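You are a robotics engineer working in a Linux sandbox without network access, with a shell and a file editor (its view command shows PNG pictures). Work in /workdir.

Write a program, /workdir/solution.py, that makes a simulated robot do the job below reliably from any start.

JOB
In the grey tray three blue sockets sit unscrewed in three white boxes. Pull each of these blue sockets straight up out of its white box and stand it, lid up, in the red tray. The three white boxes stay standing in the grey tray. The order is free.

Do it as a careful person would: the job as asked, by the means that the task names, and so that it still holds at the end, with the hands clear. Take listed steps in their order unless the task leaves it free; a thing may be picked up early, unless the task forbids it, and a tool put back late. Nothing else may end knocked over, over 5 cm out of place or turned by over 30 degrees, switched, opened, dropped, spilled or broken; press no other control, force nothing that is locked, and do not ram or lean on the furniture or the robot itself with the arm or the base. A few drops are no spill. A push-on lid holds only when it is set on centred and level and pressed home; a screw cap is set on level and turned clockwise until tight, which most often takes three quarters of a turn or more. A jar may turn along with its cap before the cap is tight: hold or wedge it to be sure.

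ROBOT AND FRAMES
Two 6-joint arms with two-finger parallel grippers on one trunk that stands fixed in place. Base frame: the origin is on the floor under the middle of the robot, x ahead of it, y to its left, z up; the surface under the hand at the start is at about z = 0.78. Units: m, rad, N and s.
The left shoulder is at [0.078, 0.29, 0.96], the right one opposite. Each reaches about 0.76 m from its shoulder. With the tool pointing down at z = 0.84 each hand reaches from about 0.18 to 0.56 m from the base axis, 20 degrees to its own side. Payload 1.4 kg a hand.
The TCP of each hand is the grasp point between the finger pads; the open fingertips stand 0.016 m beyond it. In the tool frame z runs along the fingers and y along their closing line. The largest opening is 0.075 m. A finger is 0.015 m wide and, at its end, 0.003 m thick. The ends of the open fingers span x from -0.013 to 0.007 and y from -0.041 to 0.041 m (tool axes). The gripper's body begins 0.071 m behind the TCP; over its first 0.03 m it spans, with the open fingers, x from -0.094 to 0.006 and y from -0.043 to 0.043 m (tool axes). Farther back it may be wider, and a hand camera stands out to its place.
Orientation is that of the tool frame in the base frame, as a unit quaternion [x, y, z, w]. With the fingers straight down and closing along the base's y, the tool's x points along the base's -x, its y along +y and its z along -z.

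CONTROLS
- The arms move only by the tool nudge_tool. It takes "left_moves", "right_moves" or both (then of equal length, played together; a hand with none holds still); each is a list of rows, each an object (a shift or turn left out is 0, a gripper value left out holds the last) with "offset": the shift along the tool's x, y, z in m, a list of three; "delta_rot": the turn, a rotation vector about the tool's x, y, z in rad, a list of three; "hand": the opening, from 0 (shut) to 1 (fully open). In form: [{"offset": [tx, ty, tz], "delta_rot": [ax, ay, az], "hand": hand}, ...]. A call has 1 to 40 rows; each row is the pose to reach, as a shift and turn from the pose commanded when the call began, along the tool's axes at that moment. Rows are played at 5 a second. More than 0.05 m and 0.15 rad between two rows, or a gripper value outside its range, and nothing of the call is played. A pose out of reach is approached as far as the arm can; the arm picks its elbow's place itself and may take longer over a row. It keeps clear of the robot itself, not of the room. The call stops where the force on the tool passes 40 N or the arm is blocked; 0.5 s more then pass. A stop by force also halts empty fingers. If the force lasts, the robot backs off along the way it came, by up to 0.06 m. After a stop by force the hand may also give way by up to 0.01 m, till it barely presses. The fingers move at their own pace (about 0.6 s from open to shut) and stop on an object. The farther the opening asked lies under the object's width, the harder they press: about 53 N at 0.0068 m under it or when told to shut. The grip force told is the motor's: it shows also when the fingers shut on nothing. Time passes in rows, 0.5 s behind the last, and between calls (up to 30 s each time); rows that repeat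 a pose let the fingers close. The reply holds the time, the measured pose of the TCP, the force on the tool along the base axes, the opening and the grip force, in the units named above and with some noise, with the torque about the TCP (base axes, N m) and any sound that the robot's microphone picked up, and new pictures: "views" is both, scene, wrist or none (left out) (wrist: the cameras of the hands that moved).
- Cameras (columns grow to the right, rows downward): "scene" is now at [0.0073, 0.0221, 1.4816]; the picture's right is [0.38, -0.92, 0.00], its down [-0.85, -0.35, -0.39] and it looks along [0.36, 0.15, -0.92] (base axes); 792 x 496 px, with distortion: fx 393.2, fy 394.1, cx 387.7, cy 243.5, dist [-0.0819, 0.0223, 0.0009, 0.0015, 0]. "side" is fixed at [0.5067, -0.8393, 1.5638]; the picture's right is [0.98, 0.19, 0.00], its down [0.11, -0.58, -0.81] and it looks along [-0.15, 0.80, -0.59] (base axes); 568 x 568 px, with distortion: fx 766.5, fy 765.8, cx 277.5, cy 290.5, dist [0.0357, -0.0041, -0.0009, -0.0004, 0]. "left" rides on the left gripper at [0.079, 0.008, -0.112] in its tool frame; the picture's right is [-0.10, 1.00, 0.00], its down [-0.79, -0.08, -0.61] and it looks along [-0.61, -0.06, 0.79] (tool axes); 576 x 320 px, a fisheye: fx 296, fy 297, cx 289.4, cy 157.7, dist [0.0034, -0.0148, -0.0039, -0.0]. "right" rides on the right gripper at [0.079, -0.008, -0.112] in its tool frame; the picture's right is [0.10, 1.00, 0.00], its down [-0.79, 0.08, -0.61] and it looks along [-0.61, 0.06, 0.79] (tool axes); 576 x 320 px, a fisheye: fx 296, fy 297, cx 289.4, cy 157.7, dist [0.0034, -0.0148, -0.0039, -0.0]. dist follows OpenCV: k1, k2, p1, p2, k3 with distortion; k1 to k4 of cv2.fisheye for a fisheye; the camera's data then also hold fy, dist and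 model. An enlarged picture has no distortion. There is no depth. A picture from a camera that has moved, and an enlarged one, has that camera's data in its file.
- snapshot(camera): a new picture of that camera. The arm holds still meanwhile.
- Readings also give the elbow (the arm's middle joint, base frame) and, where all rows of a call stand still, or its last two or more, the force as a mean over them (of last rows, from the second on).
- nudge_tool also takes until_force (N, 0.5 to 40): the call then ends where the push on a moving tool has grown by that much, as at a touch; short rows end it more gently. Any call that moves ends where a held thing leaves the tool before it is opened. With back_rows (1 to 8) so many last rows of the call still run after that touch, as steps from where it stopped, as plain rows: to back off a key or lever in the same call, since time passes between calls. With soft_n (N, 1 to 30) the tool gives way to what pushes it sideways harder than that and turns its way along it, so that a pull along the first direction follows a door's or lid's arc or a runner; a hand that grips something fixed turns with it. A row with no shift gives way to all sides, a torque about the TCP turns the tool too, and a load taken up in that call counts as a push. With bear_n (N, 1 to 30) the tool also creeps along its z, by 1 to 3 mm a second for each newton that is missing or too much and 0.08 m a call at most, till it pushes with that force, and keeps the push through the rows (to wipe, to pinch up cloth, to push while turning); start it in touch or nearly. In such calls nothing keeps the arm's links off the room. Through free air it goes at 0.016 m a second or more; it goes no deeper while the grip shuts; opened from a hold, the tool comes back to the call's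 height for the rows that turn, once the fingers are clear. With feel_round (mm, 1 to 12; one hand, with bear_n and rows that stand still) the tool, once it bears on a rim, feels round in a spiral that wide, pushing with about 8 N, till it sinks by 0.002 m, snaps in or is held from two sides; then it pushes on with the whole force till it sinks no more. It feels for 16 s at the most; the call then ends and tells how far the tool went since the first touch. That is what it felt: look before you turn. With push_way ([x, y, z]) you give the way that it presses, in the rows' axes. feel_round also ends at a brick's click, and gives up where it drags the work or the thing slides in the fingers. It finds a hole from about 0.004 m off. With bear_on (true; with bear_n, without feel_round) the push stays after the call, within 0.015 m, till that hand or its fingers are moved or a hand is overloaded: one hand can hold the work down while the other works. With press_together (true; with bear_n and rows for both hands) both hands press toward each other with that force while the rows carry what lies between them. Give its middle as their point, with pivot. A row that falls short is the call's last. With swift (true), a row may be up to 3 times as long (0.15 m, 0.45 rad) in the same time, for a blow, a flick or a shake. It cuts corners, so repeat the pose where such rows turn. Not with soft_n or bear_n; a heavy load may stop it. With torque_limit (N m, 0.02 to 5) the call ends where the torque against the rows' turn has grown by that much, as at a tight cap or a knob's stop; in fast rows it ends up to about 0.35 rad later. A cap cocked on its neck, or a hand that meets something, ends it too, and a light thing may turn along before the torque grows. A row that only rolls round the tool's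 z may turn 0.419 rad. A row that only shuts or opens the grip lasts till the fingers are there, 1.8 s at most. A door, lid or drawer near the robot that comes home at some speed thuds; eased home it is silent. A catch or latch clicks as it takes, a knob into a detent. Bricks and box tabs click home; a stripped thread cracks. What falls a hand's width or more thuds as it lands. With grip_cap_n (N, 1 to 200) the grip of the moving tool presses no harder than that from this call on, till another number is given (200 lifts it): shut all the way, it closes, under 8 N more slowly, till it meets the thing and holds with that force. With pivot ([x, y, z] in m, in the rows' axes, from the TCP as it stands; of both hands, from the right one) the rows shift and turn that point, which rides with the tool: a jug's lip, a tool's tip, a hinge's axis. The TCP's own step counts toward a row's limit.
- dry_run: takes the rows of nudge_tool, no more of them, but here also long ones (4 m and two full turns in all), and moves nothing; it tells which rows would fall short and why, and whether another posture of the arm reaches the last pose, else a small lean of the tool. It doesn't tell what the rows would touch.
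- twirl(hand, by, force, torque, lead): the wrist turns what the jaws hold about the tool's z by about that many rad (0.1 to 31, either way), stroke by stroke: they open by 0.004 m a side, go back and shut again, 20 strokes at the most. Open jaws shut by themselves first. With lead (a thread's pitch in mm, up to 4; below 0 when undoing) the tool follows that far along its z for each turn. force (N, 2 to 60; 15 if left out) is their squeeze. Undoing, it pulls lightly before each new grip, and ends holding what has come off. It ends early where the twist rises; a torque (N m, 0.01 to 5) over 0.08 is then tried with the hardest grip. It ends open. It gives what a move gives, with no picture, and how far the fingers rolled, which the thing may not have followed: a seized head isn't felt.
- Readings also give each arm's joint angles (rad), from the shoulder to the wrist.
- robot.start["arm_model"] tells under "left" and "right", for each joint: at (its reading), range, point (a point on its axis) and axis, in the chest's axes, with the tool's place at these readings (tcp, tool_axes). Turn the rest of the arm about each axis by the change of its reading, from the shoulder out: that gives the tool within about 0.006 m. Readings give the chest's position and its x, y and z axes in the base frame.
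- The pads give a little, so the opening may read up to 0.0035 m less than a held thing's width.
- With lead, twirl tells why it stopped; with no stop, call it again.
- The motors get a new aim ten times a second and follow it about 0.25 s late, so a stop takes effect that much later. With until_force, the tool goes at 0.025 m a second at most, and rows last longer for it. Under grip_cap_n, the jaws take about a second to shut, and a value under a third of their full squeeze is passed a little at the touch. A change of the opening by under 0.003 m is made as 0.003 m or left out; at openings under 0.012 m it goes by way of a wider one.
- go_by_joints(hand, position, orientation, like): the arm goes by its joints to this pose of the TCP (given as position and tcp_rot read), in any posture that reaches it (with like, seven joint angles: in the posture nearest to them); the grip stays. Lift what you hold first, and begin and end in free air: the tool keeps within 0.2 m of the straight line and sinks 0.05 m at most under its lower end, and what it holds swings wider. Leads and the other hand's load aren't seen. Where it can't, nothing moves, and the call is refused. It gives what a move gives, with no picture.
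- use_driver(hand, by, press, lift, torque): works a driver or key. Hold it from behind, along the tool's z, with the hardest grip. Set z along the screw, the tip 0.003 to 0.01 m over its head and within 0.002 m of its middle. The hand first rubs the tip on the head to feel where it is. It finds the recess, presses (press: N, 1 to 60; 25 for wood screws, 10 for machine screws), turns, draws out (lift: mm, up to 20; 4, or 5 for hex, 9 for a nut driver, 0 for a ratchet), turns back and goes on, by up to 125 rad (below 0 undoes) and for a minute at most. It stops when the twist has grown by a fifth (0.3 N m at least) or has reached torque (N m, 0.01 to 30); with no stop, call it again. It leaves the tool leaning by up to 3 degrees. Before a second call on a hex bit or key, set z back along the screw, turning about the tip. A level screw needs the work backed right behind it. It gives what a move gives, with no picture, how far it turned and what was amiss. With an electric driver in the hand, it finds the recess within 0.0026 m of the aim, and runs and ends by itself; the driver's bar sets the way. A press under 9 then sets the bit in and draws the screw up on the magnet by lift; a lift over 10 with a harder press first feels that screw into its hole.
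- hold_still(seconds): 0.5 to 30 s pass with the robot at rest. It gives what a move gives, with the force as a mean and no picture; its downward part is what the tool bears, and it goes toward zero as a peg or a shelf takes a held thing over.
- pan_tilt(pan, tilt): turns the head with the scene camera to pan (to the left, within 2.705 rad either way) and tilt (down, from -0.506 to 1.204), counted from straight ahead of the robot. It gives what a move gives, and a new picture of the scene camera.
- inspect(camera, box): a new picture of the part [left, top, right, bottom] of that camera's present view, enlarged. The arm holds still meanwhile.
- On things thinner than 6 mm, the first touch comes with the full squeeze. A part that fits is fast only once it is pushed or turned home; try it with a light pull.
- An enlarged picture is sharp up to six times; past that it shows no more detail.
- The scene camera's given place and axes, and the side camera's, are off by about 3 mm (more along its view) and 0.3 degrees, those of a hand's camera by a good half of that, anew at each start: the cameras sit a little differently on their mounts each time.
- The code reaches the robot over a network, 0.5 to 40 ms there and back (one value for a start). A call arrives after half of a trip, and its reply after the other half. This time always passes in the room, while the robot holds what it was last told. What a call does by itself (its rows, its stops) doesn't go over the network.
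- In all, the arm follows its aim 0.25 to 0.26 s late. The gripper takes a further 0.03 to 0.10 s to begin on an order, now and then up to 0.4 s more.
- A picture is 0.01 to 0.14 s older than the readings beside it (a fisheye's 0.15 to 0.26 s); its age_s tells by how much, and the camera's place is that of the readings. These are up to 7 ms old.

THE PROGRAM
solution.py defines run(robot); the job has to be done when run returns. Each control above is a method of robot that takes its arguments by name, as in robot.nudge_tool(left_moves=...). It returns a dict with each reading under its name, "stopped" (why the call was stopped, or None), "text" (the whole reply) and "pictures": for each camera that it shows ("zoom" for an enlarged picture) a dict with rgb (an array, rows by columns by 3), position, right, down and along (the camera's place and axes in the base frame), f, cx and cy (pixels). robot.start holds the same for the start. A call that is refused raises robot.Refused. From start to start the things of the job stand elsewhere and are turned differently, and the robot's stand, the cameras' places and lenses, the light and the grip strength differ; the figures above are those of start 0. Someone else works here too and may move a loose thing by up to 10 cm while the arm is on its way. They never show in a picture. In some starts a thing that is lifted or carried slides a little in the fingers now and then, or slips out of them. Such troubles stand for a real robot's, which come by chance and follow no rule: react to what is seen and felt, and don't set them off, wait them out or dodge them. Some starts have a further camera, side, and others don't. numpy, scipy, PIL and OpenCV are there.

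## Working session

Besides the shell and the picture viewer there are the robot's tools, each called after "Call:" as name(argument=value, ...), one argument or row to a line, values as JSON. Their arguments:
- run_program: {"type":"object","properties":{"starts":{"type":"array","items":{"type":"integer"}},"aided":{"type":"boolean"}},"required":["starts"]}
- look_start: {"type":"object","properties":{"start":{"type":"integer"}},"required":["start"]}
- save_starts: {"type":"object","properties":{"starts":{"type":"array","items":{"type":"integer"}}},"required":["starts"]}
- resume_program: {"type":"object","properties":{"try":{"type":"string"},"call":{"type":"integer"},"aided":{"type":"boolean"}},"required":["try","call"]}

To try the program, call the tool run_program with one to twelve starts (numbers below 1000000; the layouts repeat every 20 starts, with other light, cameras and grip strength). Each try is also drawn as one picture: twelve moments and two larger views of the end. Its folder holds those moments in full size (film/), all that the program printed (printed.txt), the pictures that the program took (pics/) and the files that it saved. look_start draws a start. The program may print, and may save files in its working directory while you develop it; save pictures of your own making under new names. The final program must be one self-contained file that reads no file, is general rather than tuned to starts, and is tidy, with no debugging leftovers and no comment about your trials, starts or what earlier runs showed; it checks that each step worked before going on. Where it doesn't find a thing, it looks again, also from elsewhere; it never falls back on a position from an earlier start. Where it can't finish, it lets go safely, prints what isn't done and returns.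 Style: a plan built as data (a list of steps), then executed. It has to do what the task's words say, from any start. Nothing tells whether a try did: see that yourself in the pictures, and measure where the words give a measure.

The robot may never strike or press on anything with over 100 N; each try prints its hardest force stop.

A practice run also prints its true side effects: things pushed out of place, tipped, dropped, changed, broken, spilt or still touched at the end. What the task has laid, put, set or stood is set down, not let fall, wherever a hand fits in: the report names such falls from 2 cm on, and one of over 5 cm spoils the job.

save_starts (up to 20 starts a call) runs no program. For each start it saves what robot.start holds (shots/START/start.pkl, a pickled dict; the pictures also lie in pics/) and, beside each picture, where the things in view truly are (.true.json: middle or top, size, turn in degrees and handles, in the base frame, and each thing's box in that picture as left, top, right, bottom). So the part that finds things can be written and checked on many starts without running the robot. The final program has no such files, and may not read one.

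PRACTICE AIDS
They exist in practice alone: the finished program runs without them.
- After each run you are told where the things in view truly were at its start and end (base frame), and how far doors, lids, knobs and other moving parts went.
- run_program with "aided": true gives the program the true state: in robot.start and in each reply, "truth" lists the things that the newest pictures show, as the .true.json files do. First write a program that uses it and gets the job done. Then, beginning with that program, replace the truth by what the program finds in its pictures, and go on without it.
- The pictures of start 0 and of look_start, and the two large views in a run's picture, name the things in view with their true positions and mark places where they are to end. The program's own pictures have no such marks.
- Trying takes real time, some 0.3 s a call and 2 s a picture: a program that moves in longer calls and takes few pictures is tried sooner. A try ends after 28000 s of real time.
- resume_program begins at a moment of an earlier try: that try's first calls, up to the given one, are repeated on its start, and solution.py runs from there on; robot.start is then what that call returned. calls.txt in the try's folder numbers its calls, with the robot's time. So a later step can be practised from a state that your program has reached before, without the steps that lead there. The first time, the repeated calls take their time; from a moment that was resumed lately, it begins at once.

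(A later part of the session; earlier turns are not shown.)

```bash
cd /workdir && ls && cat build.sh && wc -l src/*.py && cat src/a_geo.py
```

```text
__pycache__
an1.py
an10.py
an11.py
an2.py
an3.py
an4.py
an5.py
an6.py
an7.py
an8.py
an9.py
build.sh
clean.py
d
dump.py
exp.py
explib.py
explib2.py
fit0.py
fit1.py
fr.py
kin.py
lay.py
m.py
mont.py
pics
replay.py
runs
scan.py
shots
solution.py
src
start0
t1.py
t2.py
t3.py
t4.py
t5.py
tab.py
#!/bin/bash
cd /workdir
cat src/a_geo.py src/b_arm.py src/c_job.py > clean.py
if [ "$1" = final ]; then cp clean.py solution.py; else cat clean.py src/hook.py $1 > solution.py; fi
python -m py_compile solution.py && wc -l solution.py
  385 src/a_geo.py
  258 src/b_arm.py
  511 src/c_job.py
    9 src/ed.py
   60 src/hook.py
   24 src/x1.py
   26 src/x2.py
 1273 total
"""Pull three blue sockets out of their boxes and stand them in the red tray.

The head camera surveys the table and a list of steps is built from what it shows.
The hand cameras guide every grip and every set-down: the outlines of socket and tray
are fitted to the pictures, which also tells how far the joints' readings are off.
A step that does not check out ends the plan; the table is then surveyed anew.
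"""
import itertools
from dataclasses import dataclass

import cv2
import numpy as np
from scipy.ndimage import map_coordinates
from scipy.optimize import minimize
from scipy.spatial.transform import Rotation

MM = 0.001
DEG = np.pi / 180
SOCKETS = 3

# Heights. A socket's origin is the middle of its flange's underside, with x toward the
# hinge. The red tray's origin is the middle of its rim, with x along its length.
TABLE_Z = 0.78
FOOT = 24 * MM
LID_TOP = 13 * MM
BOXED_Z = TABLE_Z + 45 * MM
STANDING_Z = TABLE_Z + 3 * MM + FOOT
RIM_Z = TABLE_Z + 30 * MM


class Trouble(Exception):
    """A step did not do what it was meant to."""


# ---------------------------------------------------------------- geometry

def pose(position=(0, 0, 0), turn=(0, 0, 0)):
    """A 4 x 4 pose from a position and a rotation vector."""
    result = np.eye(4)
    result[:3, :3] = cv2.Rodrigues(np.array(turn, float))[0]
    result[:3, 3] = position
    return result


def frame(position, axes):
    """A 4 x 4 pose from a position and its x, y and z axes."""
    result = pose(position)
    result[:3, :3] = Rotation.from_matrix(np.transpose(axes)).as_matrix()
    return result


def upright(position, yaw):
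    return pose(position, (0, 0, yaw))


def inverse(place):
    return np.linalg.inv(place)


def apply(place, points):
    return np.asarray(points) @ place[:3, :3].T + place[:3, 3]


def gap(start, end):
    """The shift and the turn, in base axes, that lead from one pose to another."""
    turn = Rotation.from_matrix(end[:3, :3] @ start[:3, :3].T).as_rotvec()
    return np.r_[end[:3, 3] - start[:3, 3], turn]


def moved(place, change):
    """The pose after a shift and a turn about its own origin, in base axes."""
    result = pose(place[:3, 3] + change[:3], change[3:])
    result[:3, :3] = result[:3, :3] @ place[:3, :3]
    return result


def raised(place, height):
    return pose((0, 0, height)) @ place


def yaw_of(place):
    return np.arctan2(place[1, 0], place[0, 0])


def lean_of(place):
    return np.arccos(np.clip(place[2, 2], -1, 1))


def apart(first, second):
    """The level distance between two poses."""
    return np.linalg.norm(first[:2, 3] - second[:2, 3])


def wrap(angle, period=2 * np.pi):
    return (angle + period / 2) % period - period / 2


def unit(vectors):
    return vectors / np.maximum(np.linalg.norm(vectors, axis=-1, keepdims=True), 1e-12)


# ---------------------------------------------------------------- shapes

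def slab(half_x, half_y, radius, heights, middle=(0, 0), steps=6):
    """The corner points, in m, of a rounded rectangle (given in mm) at some heights."""
    points = []
    for quarter, signs in enumerate([(1, 1), (-1, 1), (-1, -1), (1, -1)]):
        hub = np.add(middle, np.multiply(signs, (half_x - radius, half_y - radius)))
        for angle in (quarter + np.linspace(0, 1, steps)) * np.pi / 2:
            x, y = hub + radius * np.array([np.cos(angle), np.sin(angle)])
            points += [(x, y, z) for z in heights]
    return np.unique(np.round(points, 3), axis=0) * MM


def disc(radius, heights):
    return slab(radius, radius, radius, heights, steps=13)


def blueness(rgb):
    strength = rgb[..., 2] - (rgb[..., 0] + rgb[..., 1]) / 2
    return strength, strength > 0.17 * rgb[..., 2] + 3


def redness(rgb):
    red, green, blue = np.moveaxis(rgb, -1, 0)
    strength = red - np.maximum(green, blue)
    return strength, (strength > 0.27 * red + 4) & (green < blue + 0.14 * red)


@dataclass
class Shape:
    """A thing of one colour, as a union of convex parts."""
    colour: object
    parts: list
    hidden_by: object = None    # the colour of things that stand in front of it


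SOCKET = Shape(blueness, [
    slab(25, 25, 5, (0, 3.3)),                                          # flange
    np.vstack([disc(21.7, (3.5, 12.8)), disc(22.05, (11.5,))]),         # lid
    slab(4.3, 7.4, 1, (9.2, 11.7), (-22.4, 0), 3),                      # tab
    slab(4.1, 7.4, 1, (8.8, 13.3), (22.1, 0), 3),                       # hinge
    slab(3.3, 1.1, 1, (2, 12.2), (23.1, 10.15), 3),                     # hinge cheeks
    slab(3.3, 1.1, 1, (2, 12.2), (23.1, -10.15), 3),
])
TRAY = Shape(redness, [np.vstack([slab(80.5, 55.6, 12.7, (0,)), slab(79.5, 54.5, 12, (-30.5,))])], blueness)


# ---------------------------------------------------------------- pictures

def white_balance(picture):
    """The gains that make the bright, nearly grey parts of a wide picture grey."""
    pixels = picture["rgb"].reshape(-1, 3) + 1.0
    top = pixels.max(axis=1)
    pale = pixels[(top >= np.median(top)) & (top < 250) & (pixels.min(axis=1) > 0.7 * top)]
    return 1 / np.median(pale / pale.mean(axis=1, keepdims=True), axis=0) if len(pale) else 1


class View:
    """A picture with its lens and the pose of its camera."""

    def __init__(self, picture, gains=1, place=None):
        self.gains = gains
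        self.rgb = (picture["rgb"] * gains).astype(np.float32)
        self.size = np.array(self.rgb.shape[1::-1])
        self.focal = picture["f"]
        self.matrix = np.array([[self.focal, 0, picture["cx"]],
                                [0, picture.get("fy", self.focal), picture["cy"]], [0, 0, 1]])
        self.fisheye = picture.get("model") == "fisheye"
        self.dist = np.array(picture.get("dist", np.zeros(5)), float)
        if place is None:
            place = frame(picture["position"], [picture[axis] for axis in ("right", "down", "along")])
        self.place = place
        self.known_edges = {}

    @property
    def eye(self):
        return self.place[:3, 3]

    def pixels(self, points):
        local = apply(inverse(self.place), np.reshape(points, (-1, 1, 3)))
        local[..., 2] = np.maximum(local[..., 2], MM)
        lens = cv2.fisheye if self.fisheye else cv2
        return lens.projectPoints(local, np.zeros(3), np.zeros(3), self.matrix, self.dist)[0][:, 0]

    def rays(self, pixels):
        lens = cv2.fisheye if self.fisheye else cv2
        flat = lens.undistortPoints(np.array(pixels, float).reshape(-1, 1, 2), self.matrix, self.dist)
        return unit(np.c_[flat[:, 0], np.ones(len(flat))]) @ self.place[:3, :3].T

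    def at_height(self, rays, z):
        """Where rays from the camera meet a level plane."""
        return self.eye + rays * (z - self.eye[2]) / np.minimum(rays[..., 2:], -1e-6)

    def shows(self, point, margin):
        pixel = self.pixels(point)[0]
        return bool(np.all(pixel > margin) and np.all(pixel < self.size - margin))

    def box_round(self, point, half):
        middle = np.clip(self.pixels(point)[0], half, self.size - half)
        return [int(value) for value in np.r_[middle - half, middle + half]]

    def sample(self, image, pixels):
        return map_coordinates(image, [pixels[..., 1], pixels[..., 0]], order=1, mode="nearest")

    def mask(self, colour):
        return colour(cv2.blur(self.rgb, (3, 3)))[1].astype(np.uint8)

    def cover(self, shape, place):
        """The mask of the pixels that a shape takes up."""
        mask = np.zeros(self.rgb.shape[:2], np.uint8)
        for part in shape.parts:
            corners = np.clip(self.pixels(apply(place, part)), -1e4, 1e4).round().astype(np.int32)
            cv2.fillConvexPoly(mask, cv2.convexHull(corners), 1)
        return mask

    def edges(self, shape):
        """Rays to the borders of the patches of a shape's colour, and their outward normals."""
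        if shape.colour not in self.known_edges:
            self.known_edges[shape.colour] = self._trace(shape.colour, shape.hidden_by)
        return self.known_edges[shape.colour]

    def _trace(self, colour, hidden_by):
        strength = colour(self.rgb)[0]
        points, normals = [np.zeros((0, 2))], [np.zeros((0, 2))]
        for contour in cv2.findContours(self.mask(colour), cv2.RETR_EXTERNAL, cv2.CHAIN_APPROX_NONE)[0]:
            if len(contour) > 30:
                line = contour[:, 0].astype(float)
                along = unit(np.roll(line, -3, axis=0) - np.roll(line, 3, axis=0))
                points.append(line[::2])
                normals.append(np.c_[-along[:, 1], along[:, 0]][::2])
        points, normals = np.vstack(points), np.vstack(normals)
        steps = np.arange(-4, 4.01, 0.25)
        profile = self.sample(strength, points[:, None] + normals[:, None] * steps[:, None])
        inner, outer = profile[:, :4].mean(axis=1), profile[:, -4:].mean(axis=1)
        share = np.clip((profile - outer[:, None]) / np.maximum(inner - outer, 1)[:, None], 0, 1)
        points = points + normals * (steps[0] + 0.25 * (share.sum(axis=1) - 0.5))[:, None]
        clear = (inner - outer > 12) & np.all((points > 5) & (points < self.size - 6), axis=1)
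        if hidden_by:
            clear &= self.sample(cv2.dilate(self.mask(hidden_by), np.ones((9, 9))), points) == 0
        if not clear.any():
            return np.zeros((0, 3)), np.zeros((0, 3))
        rays = self.rays(points[clear])
        return rays, unit(self.rays(points[clear] + normals[clear]) - rays)


@dataclass
class Fit:
    """A fitted pose and the share of its outline that the picture bears out."""
    place: np.ndarray
    support: float


def outline_distance(shape, place, eye, rays):
    """For each ray: its angle outside the outline, the outline's normal and point there.

    The length of the whole outline, as an angle, comes last.
    """
    ahead = unit(place[:3, 3] - eye)
    across = unit(np.cross(ahead, (0.1, 1.0, 0.3)))
    basis = np.c_[across, np.cross(ahead, across)]

    def hull(points):
        flat = points @ basis / np.maximum(points @ ahead, MM)[:, None]
        return points[cv2.convexHull((1e3 * flat).astype(np.float32), returnPoints=False)[:, 0]]

    nearest = np.full(len(rays), np.inf)
    normals, starts, ends = (np.zeros_like(rays) for _ in range(3))
    rings = [hull(apply(place, part) - eye) for part in shape.parts]
    for ring in rings:
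        following = np.roll(ring, -1, axis=0)
        planes = unit(np.cross(following, ring))
        angles = rays @ planes.T
        side, outside = angles.argmax(axis=1), angles.max(axis=1)
        closer = outside < nearest
        nearest[closer] = outside[closer]
        side = side[closer]
        normals[closer], starts[closer], ends[closer] = planes[side], ring[side], following[side]
    offset, run = np.cross(starts, rays), np.cross(ends - starts, rays)
    share = np.clip(-(offset * run).sum(axis=1) / ((run * run).sum(axis=1) + 1e-15), 0, 1)
    whole = unit(hull(np.vstack(rings)))
    length = np.linalg.norm(whole - np.roll(whole, 1, axis=0), axis=1).sum()
    return nearest, normals, starts + share[:, None] * (ends - starts), length


def fit_outline(shape, view, guess, doubt, reach, others=()):
    """Fit a shape to the colour's borders.

    doubt is the guess's uncertainty (three shifts, three turns); borders count at first
    if they lie within about reach (m) of the guessed outline. Borders that belong to
    others of its kind, at known poses, are left out.
    """
    rays, outward = view.edges(shape)
    offset = guess[:3, 3] - view.eye
    distance = np.linalg.norm(offset)
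    radius = np.linalg.norm(np.vstack(shape.parts), axis=1).max() + 3 * reach
    near = rays @ unit(offset) > np.sqrt(max(1 - (radius / distance) ** 2, 0))
    for other in others:
        near &= outline_distance(shape, other, view.eye, rays)[0] * distance > 2 * MM
    rays, outward = rays[near], outward[near]
    if len(rays) < 12:
        return Fit(guess, 0.0)
    stiffness = 1 / np.square(doubt)
    place = guess
    widest = max(reach * view.focal / distance, 1.5)
    for width in np.r_[np.geomspace(widest, 1.0, 16), np.ones(4)]:
        angles, normals, points, length = outline_distance(shape, place, view.eye, rays)
        misses = angles * view.focal
        facing = (normals * outward).sum(axis=1) > 0.7
        weights = facing / (1 + (misses / width) ** 2) ** 2 / width ** 2
        pull = normals * view.focal / np.linalg.norm(points, axis=1, keepdims=True)
        slopes = np.c_[pull, np.cross(points + view.eye - place[:3, 3], pull)]
        change = np.linalg.solve((slopes.T * weights) @ slopes + np.diag(stiffness),
                                 slopes.T @ (weights * misses) - stiffness * gap(guess, place))
        place = moved(place, change)
    return Fit(place, 2.2 * (facing * np.exp(-misses ** 2 / 2)).sum() / (length * view.focal))


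def best_fit(shape, view, guesses, doubt, reach, others=()):
    return max((fit_outline(shape, view, guess, doubt, reach, others) for guess in guesses),
               key=lambda fit: fit.support)


def doubt_of(level, height, lean, yaw):
    """An uncertainty for fit_outline, from mm and degrees."""
    return np.array([level * MM, level * MM, height * MM, lean * DEG, lean * DEG, yaw * DEG])


def settled(view, place, z):
    """The upright pose at a known height that looks most like a fitted one."""
    return upright(view.at_height(unit(place[:3, 3] - view.eye), z), yaw_of(place))


def locate_tray(view):
    """The best fit of the red tray to the large red patches of a picture."""
    count, labels, stats, _ = cv2.connectedComponentsWithStats(view.mask(redness))
    guesses = []
    for label in range(1, count):
        rows, columns = np.nonzero(labels == label)
        if stats[label, cv2.CC_STAT_AREA] < 150:
            continue
        points = view.at_height(view.rays(np.c_[columns, rows]), RIM_Z - 0.012)
        middle, sides, angle = cv2.minAreaRect(points[:, :2].astype(np.float32))
        if 0.05 < min(sides) and max(sides) < 0.25:
            guesses += [upright((*middle, RIM_Z), (angle + turn) * DEG) for turn in (0, 90)]
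    if not guesses:
        return Fit(np.eye(4), 0.0)
    return best_fit(TRAY, view, guesses, doubt_of(40, 10, 1, 20), 25 * MM)


def blue_spots(view, z):
    """The middles of the socket-sized parts of the blue patches, on a level plane."""
    depth = cv2.distanceTransform(view.mask(blueness), cv2.DIST_L2, 5)
    spots = []
    while depth.max() > 2:
        _, thickness, _, pixel = cv2.minMaxLoc(cv2.GaussianBlur(depth, (5, 5), 0))
        point = view.at_height(view.rays(pixel)[0], z)
        scale = view.focal / np.linalg.norm(point - view.eye)
        if thickness > 5 * MM * scale:
            spots.append(point)
        cv2.circle(depth, pixel, int(max(38 * MM * scale, 2 * thickness, 4)), 0, -1)
    return spots


def locate_socket(view, spot, lean):
    """The best fit of a socket, turned any way and leaning by about lean degrees, at a spot."""
    middle = spot - (0, 0, LID_TOP / 2)
    doubt = doubt_of(20, 12, lean, 20)
    first = best_fit(SOCKET, view, [upright(middle, yaw * DEG) for yaw in (0, 30, 60)], doubt, 6 * MM)
    return best_fit(SOCKET, view, [first.place @ upright((0, 0, 0), quarter * np.pi / 2)
                                   for quarter in range(4)], doubt, 2 * MM)


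def shade_under(view, socket):
    """The brightness below a socket's flange: its dark foot, or the white box round that."""
    x, y, _ = apply(inverse(socket), view.eye)
    angles = np.arctan2(y, x) + np.linspace(-0.9, 0.9, 9)
    points = np.c_[15 * np.cos(angles), 15 * np.sin(angles), np.full(9, -19)] * MM
    return np.median(view.sample(view.rgb.mean(axis=2), view.pixels(apply(socket, points))))


def clutter_at(view, spot):
    """How much the colours vary within a socket's size of a spot on the table."""
    points = np.vstack([spot + disc(radius, (0,)) for radius in (15, 30, 45, 60)])
    return sum(view.sample(view.rgb[..., channel], view.pixels(points)).std() for channel in range(3))
```

```bash
cd /workdir && cat src/b_arm.py
```

```text
# ---------------------------------------------------------------- arms

FULL_OPENING = 75 * MM
TIP = np.array([5.5, 0, 16]) * MM               # the fingertips' rear corner, in the tool frame
TIP_SPREAD = 37.9 * MM                          # its distance from the middle when fully open
JOINTS = [0, 1, 3, 4, 5, 6]                     # of the seven readings, those that move
PLAY = np.array([2.7, 0, 0, 0, 1, 0]) / 1000    # rad by which a link trails its motor
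USUAL_LAG = np.array([6, 13, 6, 6, 7, 7]) / 1000    # rad by which a link trails its command
SCATTER = np.array([1.2, 3, 3.5, 3.5, 2, 2]) / 1000     # rad by which a small move misses
STRETCHED = 0.62                                # below this elbow angle the readings are no guide
ROUGH = doubt_of(4, 3, 2, 2)


def tool_pose(position, yaw, tilt):
    """The fingers down, tilted forward by tilt in the direction yaw."""
    return upright(position, yaw) @ pose(turn=(0, np.pi - tilt, 0))


def find_fingertip(view, sign, slant):
    """Where an open fingertip appears in the plane of its end, and how clearly.

    The view is placed in the tool frame; sign picks the finger.
    """
    steps = np.linspace(0.5, 8, 12)
    outline = np.vstack([np.c_[-steps, 0 * steps], np.c_[-steps, 3 + slant * steps],
                         [(0, 0.5), (0.4, 1.5), (0.5, 2), (0.3, 2.5)] * 2])
    outward = np.vstack([[(0, -1)] * 12, [unit(np.array([slant, 1]))] * 12, [(1, 0)] * 8])
    corner = np.array([TIP[0], TIP_SPREAD]) / MM
    grid = np.stack(np.meshgrid(*[np.arange(-6, 6.01, 0.15)] * 2), axis=-1).reshape(-1, 1, 2) + corner
    brightness = np.log(cv2.GaussianBlur(view.rgb[..., 1], (3, 3), 0) + 10)

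    def along(line):
        flat = (grid + line).reshape(-1, 2) * (MM, sign * MM)
        pixels = view.pixels(np.c_[flat, np.full(len(flat), TIP[2])])
        return view.sample(brightness, pixels).reshape(len(grid), -1)

    contrast = np.tanh(along(outline + 0.35 * outward) - along(outline - 0.35 * outward)).mean(axis=1)
    best = contrast.argmax()
    return np.r_[grid[best, 0] * (MM, sign * MM), TIP[2]], contrast[best]


class Arm:
    """One arm, moved in joint space with its friction and its readings' error taken out."""

    def __init__(self, robot, side):
        self.robot, self.side = robot, side
        self.sign = 1 if side == "left" else -1
        start = robot.start
        model = start["arm_model"][side]
        chest = frame(start["chest position"], start["chest axes"])
        self.zero = np.array(model["at"])[JOINTS]
        self.limits = np.array(model["range"])[JOINTS]
        self.hubs = apply(chest, np.array(model["point"])[JOINTS])
        self.axes = unit(np.array(model["axis"])[JOINTS]) @ chest[:3, :3].T
        self.zero_tool = chest @ frame(model["tcp"], model["tool_axes"])
        self.error = np.eye(4)                          # the true tool in the frame of the read one
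        self.anchored = False
        self.friction = np.c_[np.zeros(6), USUAL_LAG]   # per joint: steady bias, lag
        self.friction_doubt = np.array([np.diag([0.003, 0.2 * lag]) ** 2 for lag in USUAL_LAG])
        self.angles = np.array(start[f"{side}_joint angles"])[JOINTS]
        self.read(start)
        self.command = self.angles.copy()
        self.lens = start["pictures"][side]
        self.gains = white_balance(self.lens)
        self.mount = inverse(self.place) @ View(self.lens).place
        self.view = None                                # the latest enlarged picture
        self.calibrated = False
        self.parked_at = 0                              # how far aside it waits; None while at work

    # kinematics

    def chain(self, angles):
        """The tool's true pose and its Jacobian."""
        link, hubs, axes = np.eye(4), [], []
        for hub, axis, angle in zip(self.hubs, self.axes, angles - self.zero):
            hubs.append(apply(link, hub))
            axes.append(link[:3, :3] @ axis)
            joint = pose(turn=axis * angle)
            joint[:3, 3] = hub - joint[:3, :3] @ hub
            link = link @ joint
        tool = link @ self.zero_tool @ self.error
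        return tool, np.c_[np.cross(axes, tool[:3, 3] - np.array(hubs)), axes].T

    def forward(self, angles):
        return self.chain(angles)[0]

    def solve(self, goal, seed):
        """The joint angles at which the tool has a pose, or None."""
        angles = seed
        for _ in range(25):
            tool, jacobian = self.chain(angles)
            miss = gap(tool, goal)
            if np.abs(miss).max() < 1e-5:
                return angles
            step = np.linalg.solve(jacobian.T @ jacobian + 1e-6 * np.eye(6), jacobian.T @ miss)
            angles = np.clip(angles + step / max(1, np.abs(step).max() / 0.5), *self.limits.T)
        return None

    def slack(self, angles):
        """How far the joints are from their limits and the elbow from being stretched."""
        if angles is None:
            return -1.0
        return min((angles - self.limits[:, 0]).min(), (self.limits[:, 1] - angles).min(),
                   angles[2] - STRETCHED)

    @property
    def place(self):
        return self.forward(self.angles)

    @property
    def holding(self):
        return self.opening > 8 * MM and self.grip_force > 5

    # motion

    def read(self, reply):
        motors = np.array(reply[f"{self.side}_joint angles"])[JOINTS]
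        self.angles = np.clip(self.angles, motors - PLAY, motors + PLAY)
        self.opening = reply[f"{self.side}_opening"]
        self.grip_force = reply[f"{self.side}_grip_force"]

    def moves(self, commands, **more):
        """Joint commands as the rows of tool poses that the robot takes."""
        start = self.error @ inverse(self.forward(self.command))
        changes = [gap(np.eye(4), start @ self.forward(command) @ inverse(self.error)).tolist()
                   for command in commands]
        return {f"{self.side}_moves": [dict(more, offset=change[:3], delta_rot=change[3:])
                                       for change in changes]}

    def clears_body(self, goal):
        """Whether the robot lets the arm take a pose that its joints allow."""
        reply = self.robot.dry_run(**self.moves([self.solve(goal, self.zero)]))
        return not any("fall short" in key for key in reply)

    def send(self, commands, **more):
        reply = self.robot.nudge_tool(**self.moves(commands, **more))
        self.read(reply)
        self.command, self.parked_at = commands[-1], None
        if reply["stopped"] or any("out of reach" in key for key in reply):
            self.command = self.angles + self.friction[:, 0]
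            self.friction_doubt[:, 0, 0] += USUAL_LAG ** 2
            raise Trouble(f"the {self.side} arm stopped short: {reply['stopped'] or 'out of reach'}")

    def follow(self, path):
        """Follow joint readings, with each command ahead of its joint by the joint's lag."""
        path = np.vstack([self.angles, path])
        moves = np.diff(path, axis=0)
        pace = np.abs(moves).max(axis=1, keepdims=True) + 1e-9
        ways = np.clip(moves / pace * pace.sum() / 0.0015, -1, 1)
        bias, lag = self.friction.T
        commands = path[1:] + bias + lag * ways
        self.send([path[0] + bias + 0.8 * lag * ways[0], *commands, commands[-1]])
        self.learn_friction(ways[-1], np.abs(path[-1] - path[0]).max())

    def learn_friction(self, ways, travel):
        """Update each joint's bias and lag from where it came to rest (a Kalman step)."""
        for joint, way in enumerate(ways):
            doubt = self.friction_doubt[joint]
            doubt += np.diag([0.03, 0.015]) ** 2 * USUAL_LAG[joint] ** 2 * (1 + 30 * travel)
            if abs(way) == 1:
                sense = np.array([1, way])
                surprise = self.command[joint] - self.angles[joint] - sense @ self.friction[joint]
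                gain = doubt @ sense / (sense @ doubt @ sense + SCATTER[joint] ** 2)
                self.friction[joint] += gain * surprise
                doubt -= np.outer(gain, sense @ doubt)
        self.friction[:, 1] = np.clip(self.friction[:, 1], 0.5 * USUAL_LAG, 2 * USUAL_LAG)

    def line(self, goal, pace):
        """The joint angles along a straight line, about pace (m) apart; None if out of reach."""
        start = self.place
        change = gap(start, goal)
        length = max(np.linalg.norm(change[:3]) / pace, np.linalg.norm(change[3:]) / 0.09)
        times = np.linspace(0, 1, min(int(1.25 * length) + 3, 39))[1:]
        path = [self.angles]
        for share in (times + times ** 2 * (3 - 2 * times)) / 2:
            path.append(self.solve(moved(start, share * change), path[-1]))
            if self.slack(path[-1]) < min(0.04, self.slack(self.angles) - 0.05):
                return None
        return path[1:]

    def glide(self, goal, pace=0.025):
        path = self.line(goal, pace)
        if path is None:
            raise Trouble(f"the {self.side} arm cannot reach that far")
        self.follow(path)

    def trim(self, goal, tolerance, tries=7):
        """Close in on a nearby pose, and tell whether that worked.

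        Only those joints move that gain more than they scatter.
        """
        for left in range(tries, -1, -1):
            tool, jacobian = self.chain(self.angles)
            miss, effect = gap(tool, goal) / tolerance, jacobian / tolerance[:, None]
            if np.abs(miss).max() < 1 or not left:
                return np.abs(miss).max() < 1
            scatter = (0.6 * SCATTER) ** 2 * (effect ** 2).sum(axis=0)
            options = []
            for chosen in itertools.product((0, 1), repeat=6):
                step = np.linalg.lstsq(effect * chosen, miss, rcond=None)[0] * chosen
                options.append((np.sum((effect @ step - miss) ** 2) + scatter @ chosen, step))
            step = min(options[1:], key=lambda option: option[0])[1]
            self.follow([self.angles + step])

    def go(self, goal, pace, tolerance=ROUGH):
        self.glide(goal, pace)
        self.trim(goal, tolerance)

    def set_fingers(self, opening):
        self.send([self.angles + self.friction[:, 0]] * 3, hand=min(opening / FULL_OPENING, 1))

    def park(self, side_y):
        """Take the hand up and aside, out of the head camera's way."""
        if self.parked_at != side_y:
            goal = tool_pose((0.29, self.sign * side_y, TABLE_Z + 0.2), 0, 12 * DEG)
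            self.follow(self.line(goal, 0.03) or np.linspace(self.angles, self.solve(goal, self.zero), 38))
            self.parked_at = side_y

    # the hand camera

    def view_of(self, picture):
        return View(picture, self.gains, self.place @ self.mount)

    def snapshot(self):
        return self.view_of(self.robot.snapshot(camera=self.side)["pictures"][self.side])

    def zoom(self, point, radius):
        """An enlarged picture of the things within radius of a point."""
        view = self.view_of(self.lens)
        half = np.clip(view.focal * radius / np.linalg.norm(point - view.eye), 50, view.size[1] // 2)
        reply = self.robot.inspect(camera=self.side, box=view.box_round(point, half))
        self.view = self.view_of(reply["pictures"]["zoom"])
        return self.view

    def calibrate(self):
        """Correct the camera's place on the hand by where it shows the open fingertips."""
        view = self.zoom(apply(self.place, TIP), 50 * MM)
        view.place = self.mount
        across, shifts = [], []
        for sign in (-1, 1):
            seen, contrast = find_fingertip(view, sign, 0.77 if sign == self.sign else 0.95)
            if contrast < 0.35:
                return
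            ray = unit(seen - view.eye)
            across.append(np.eye(3) - np.outer(ray, ray))
            shifts.append(across[-1] @ (TIP + (0, sign * TIP_SPREAD, 0) - seen))
        self.mount = pose(np.linalg.solve(sum(across), sum(shifts))) @ self.mount
        self.calibrated = True

    def anchor(self, seen, known):
        """Correct the readings by a thing that the hand camera shows and the survey knows."""
        plausible = doubt_of(21, 14, 5, 5) if self.anchored else doubt_of(28, 22, 9, 10)
        if np.any(np.abs(gap(known, seen)) > plausible):
            raise Trouble("something is no longer where the survey showed it")
        self.error = self.error @ inverse(self.place) @ known @ inverse(seen) @ self.place
        self.anchored = True
```

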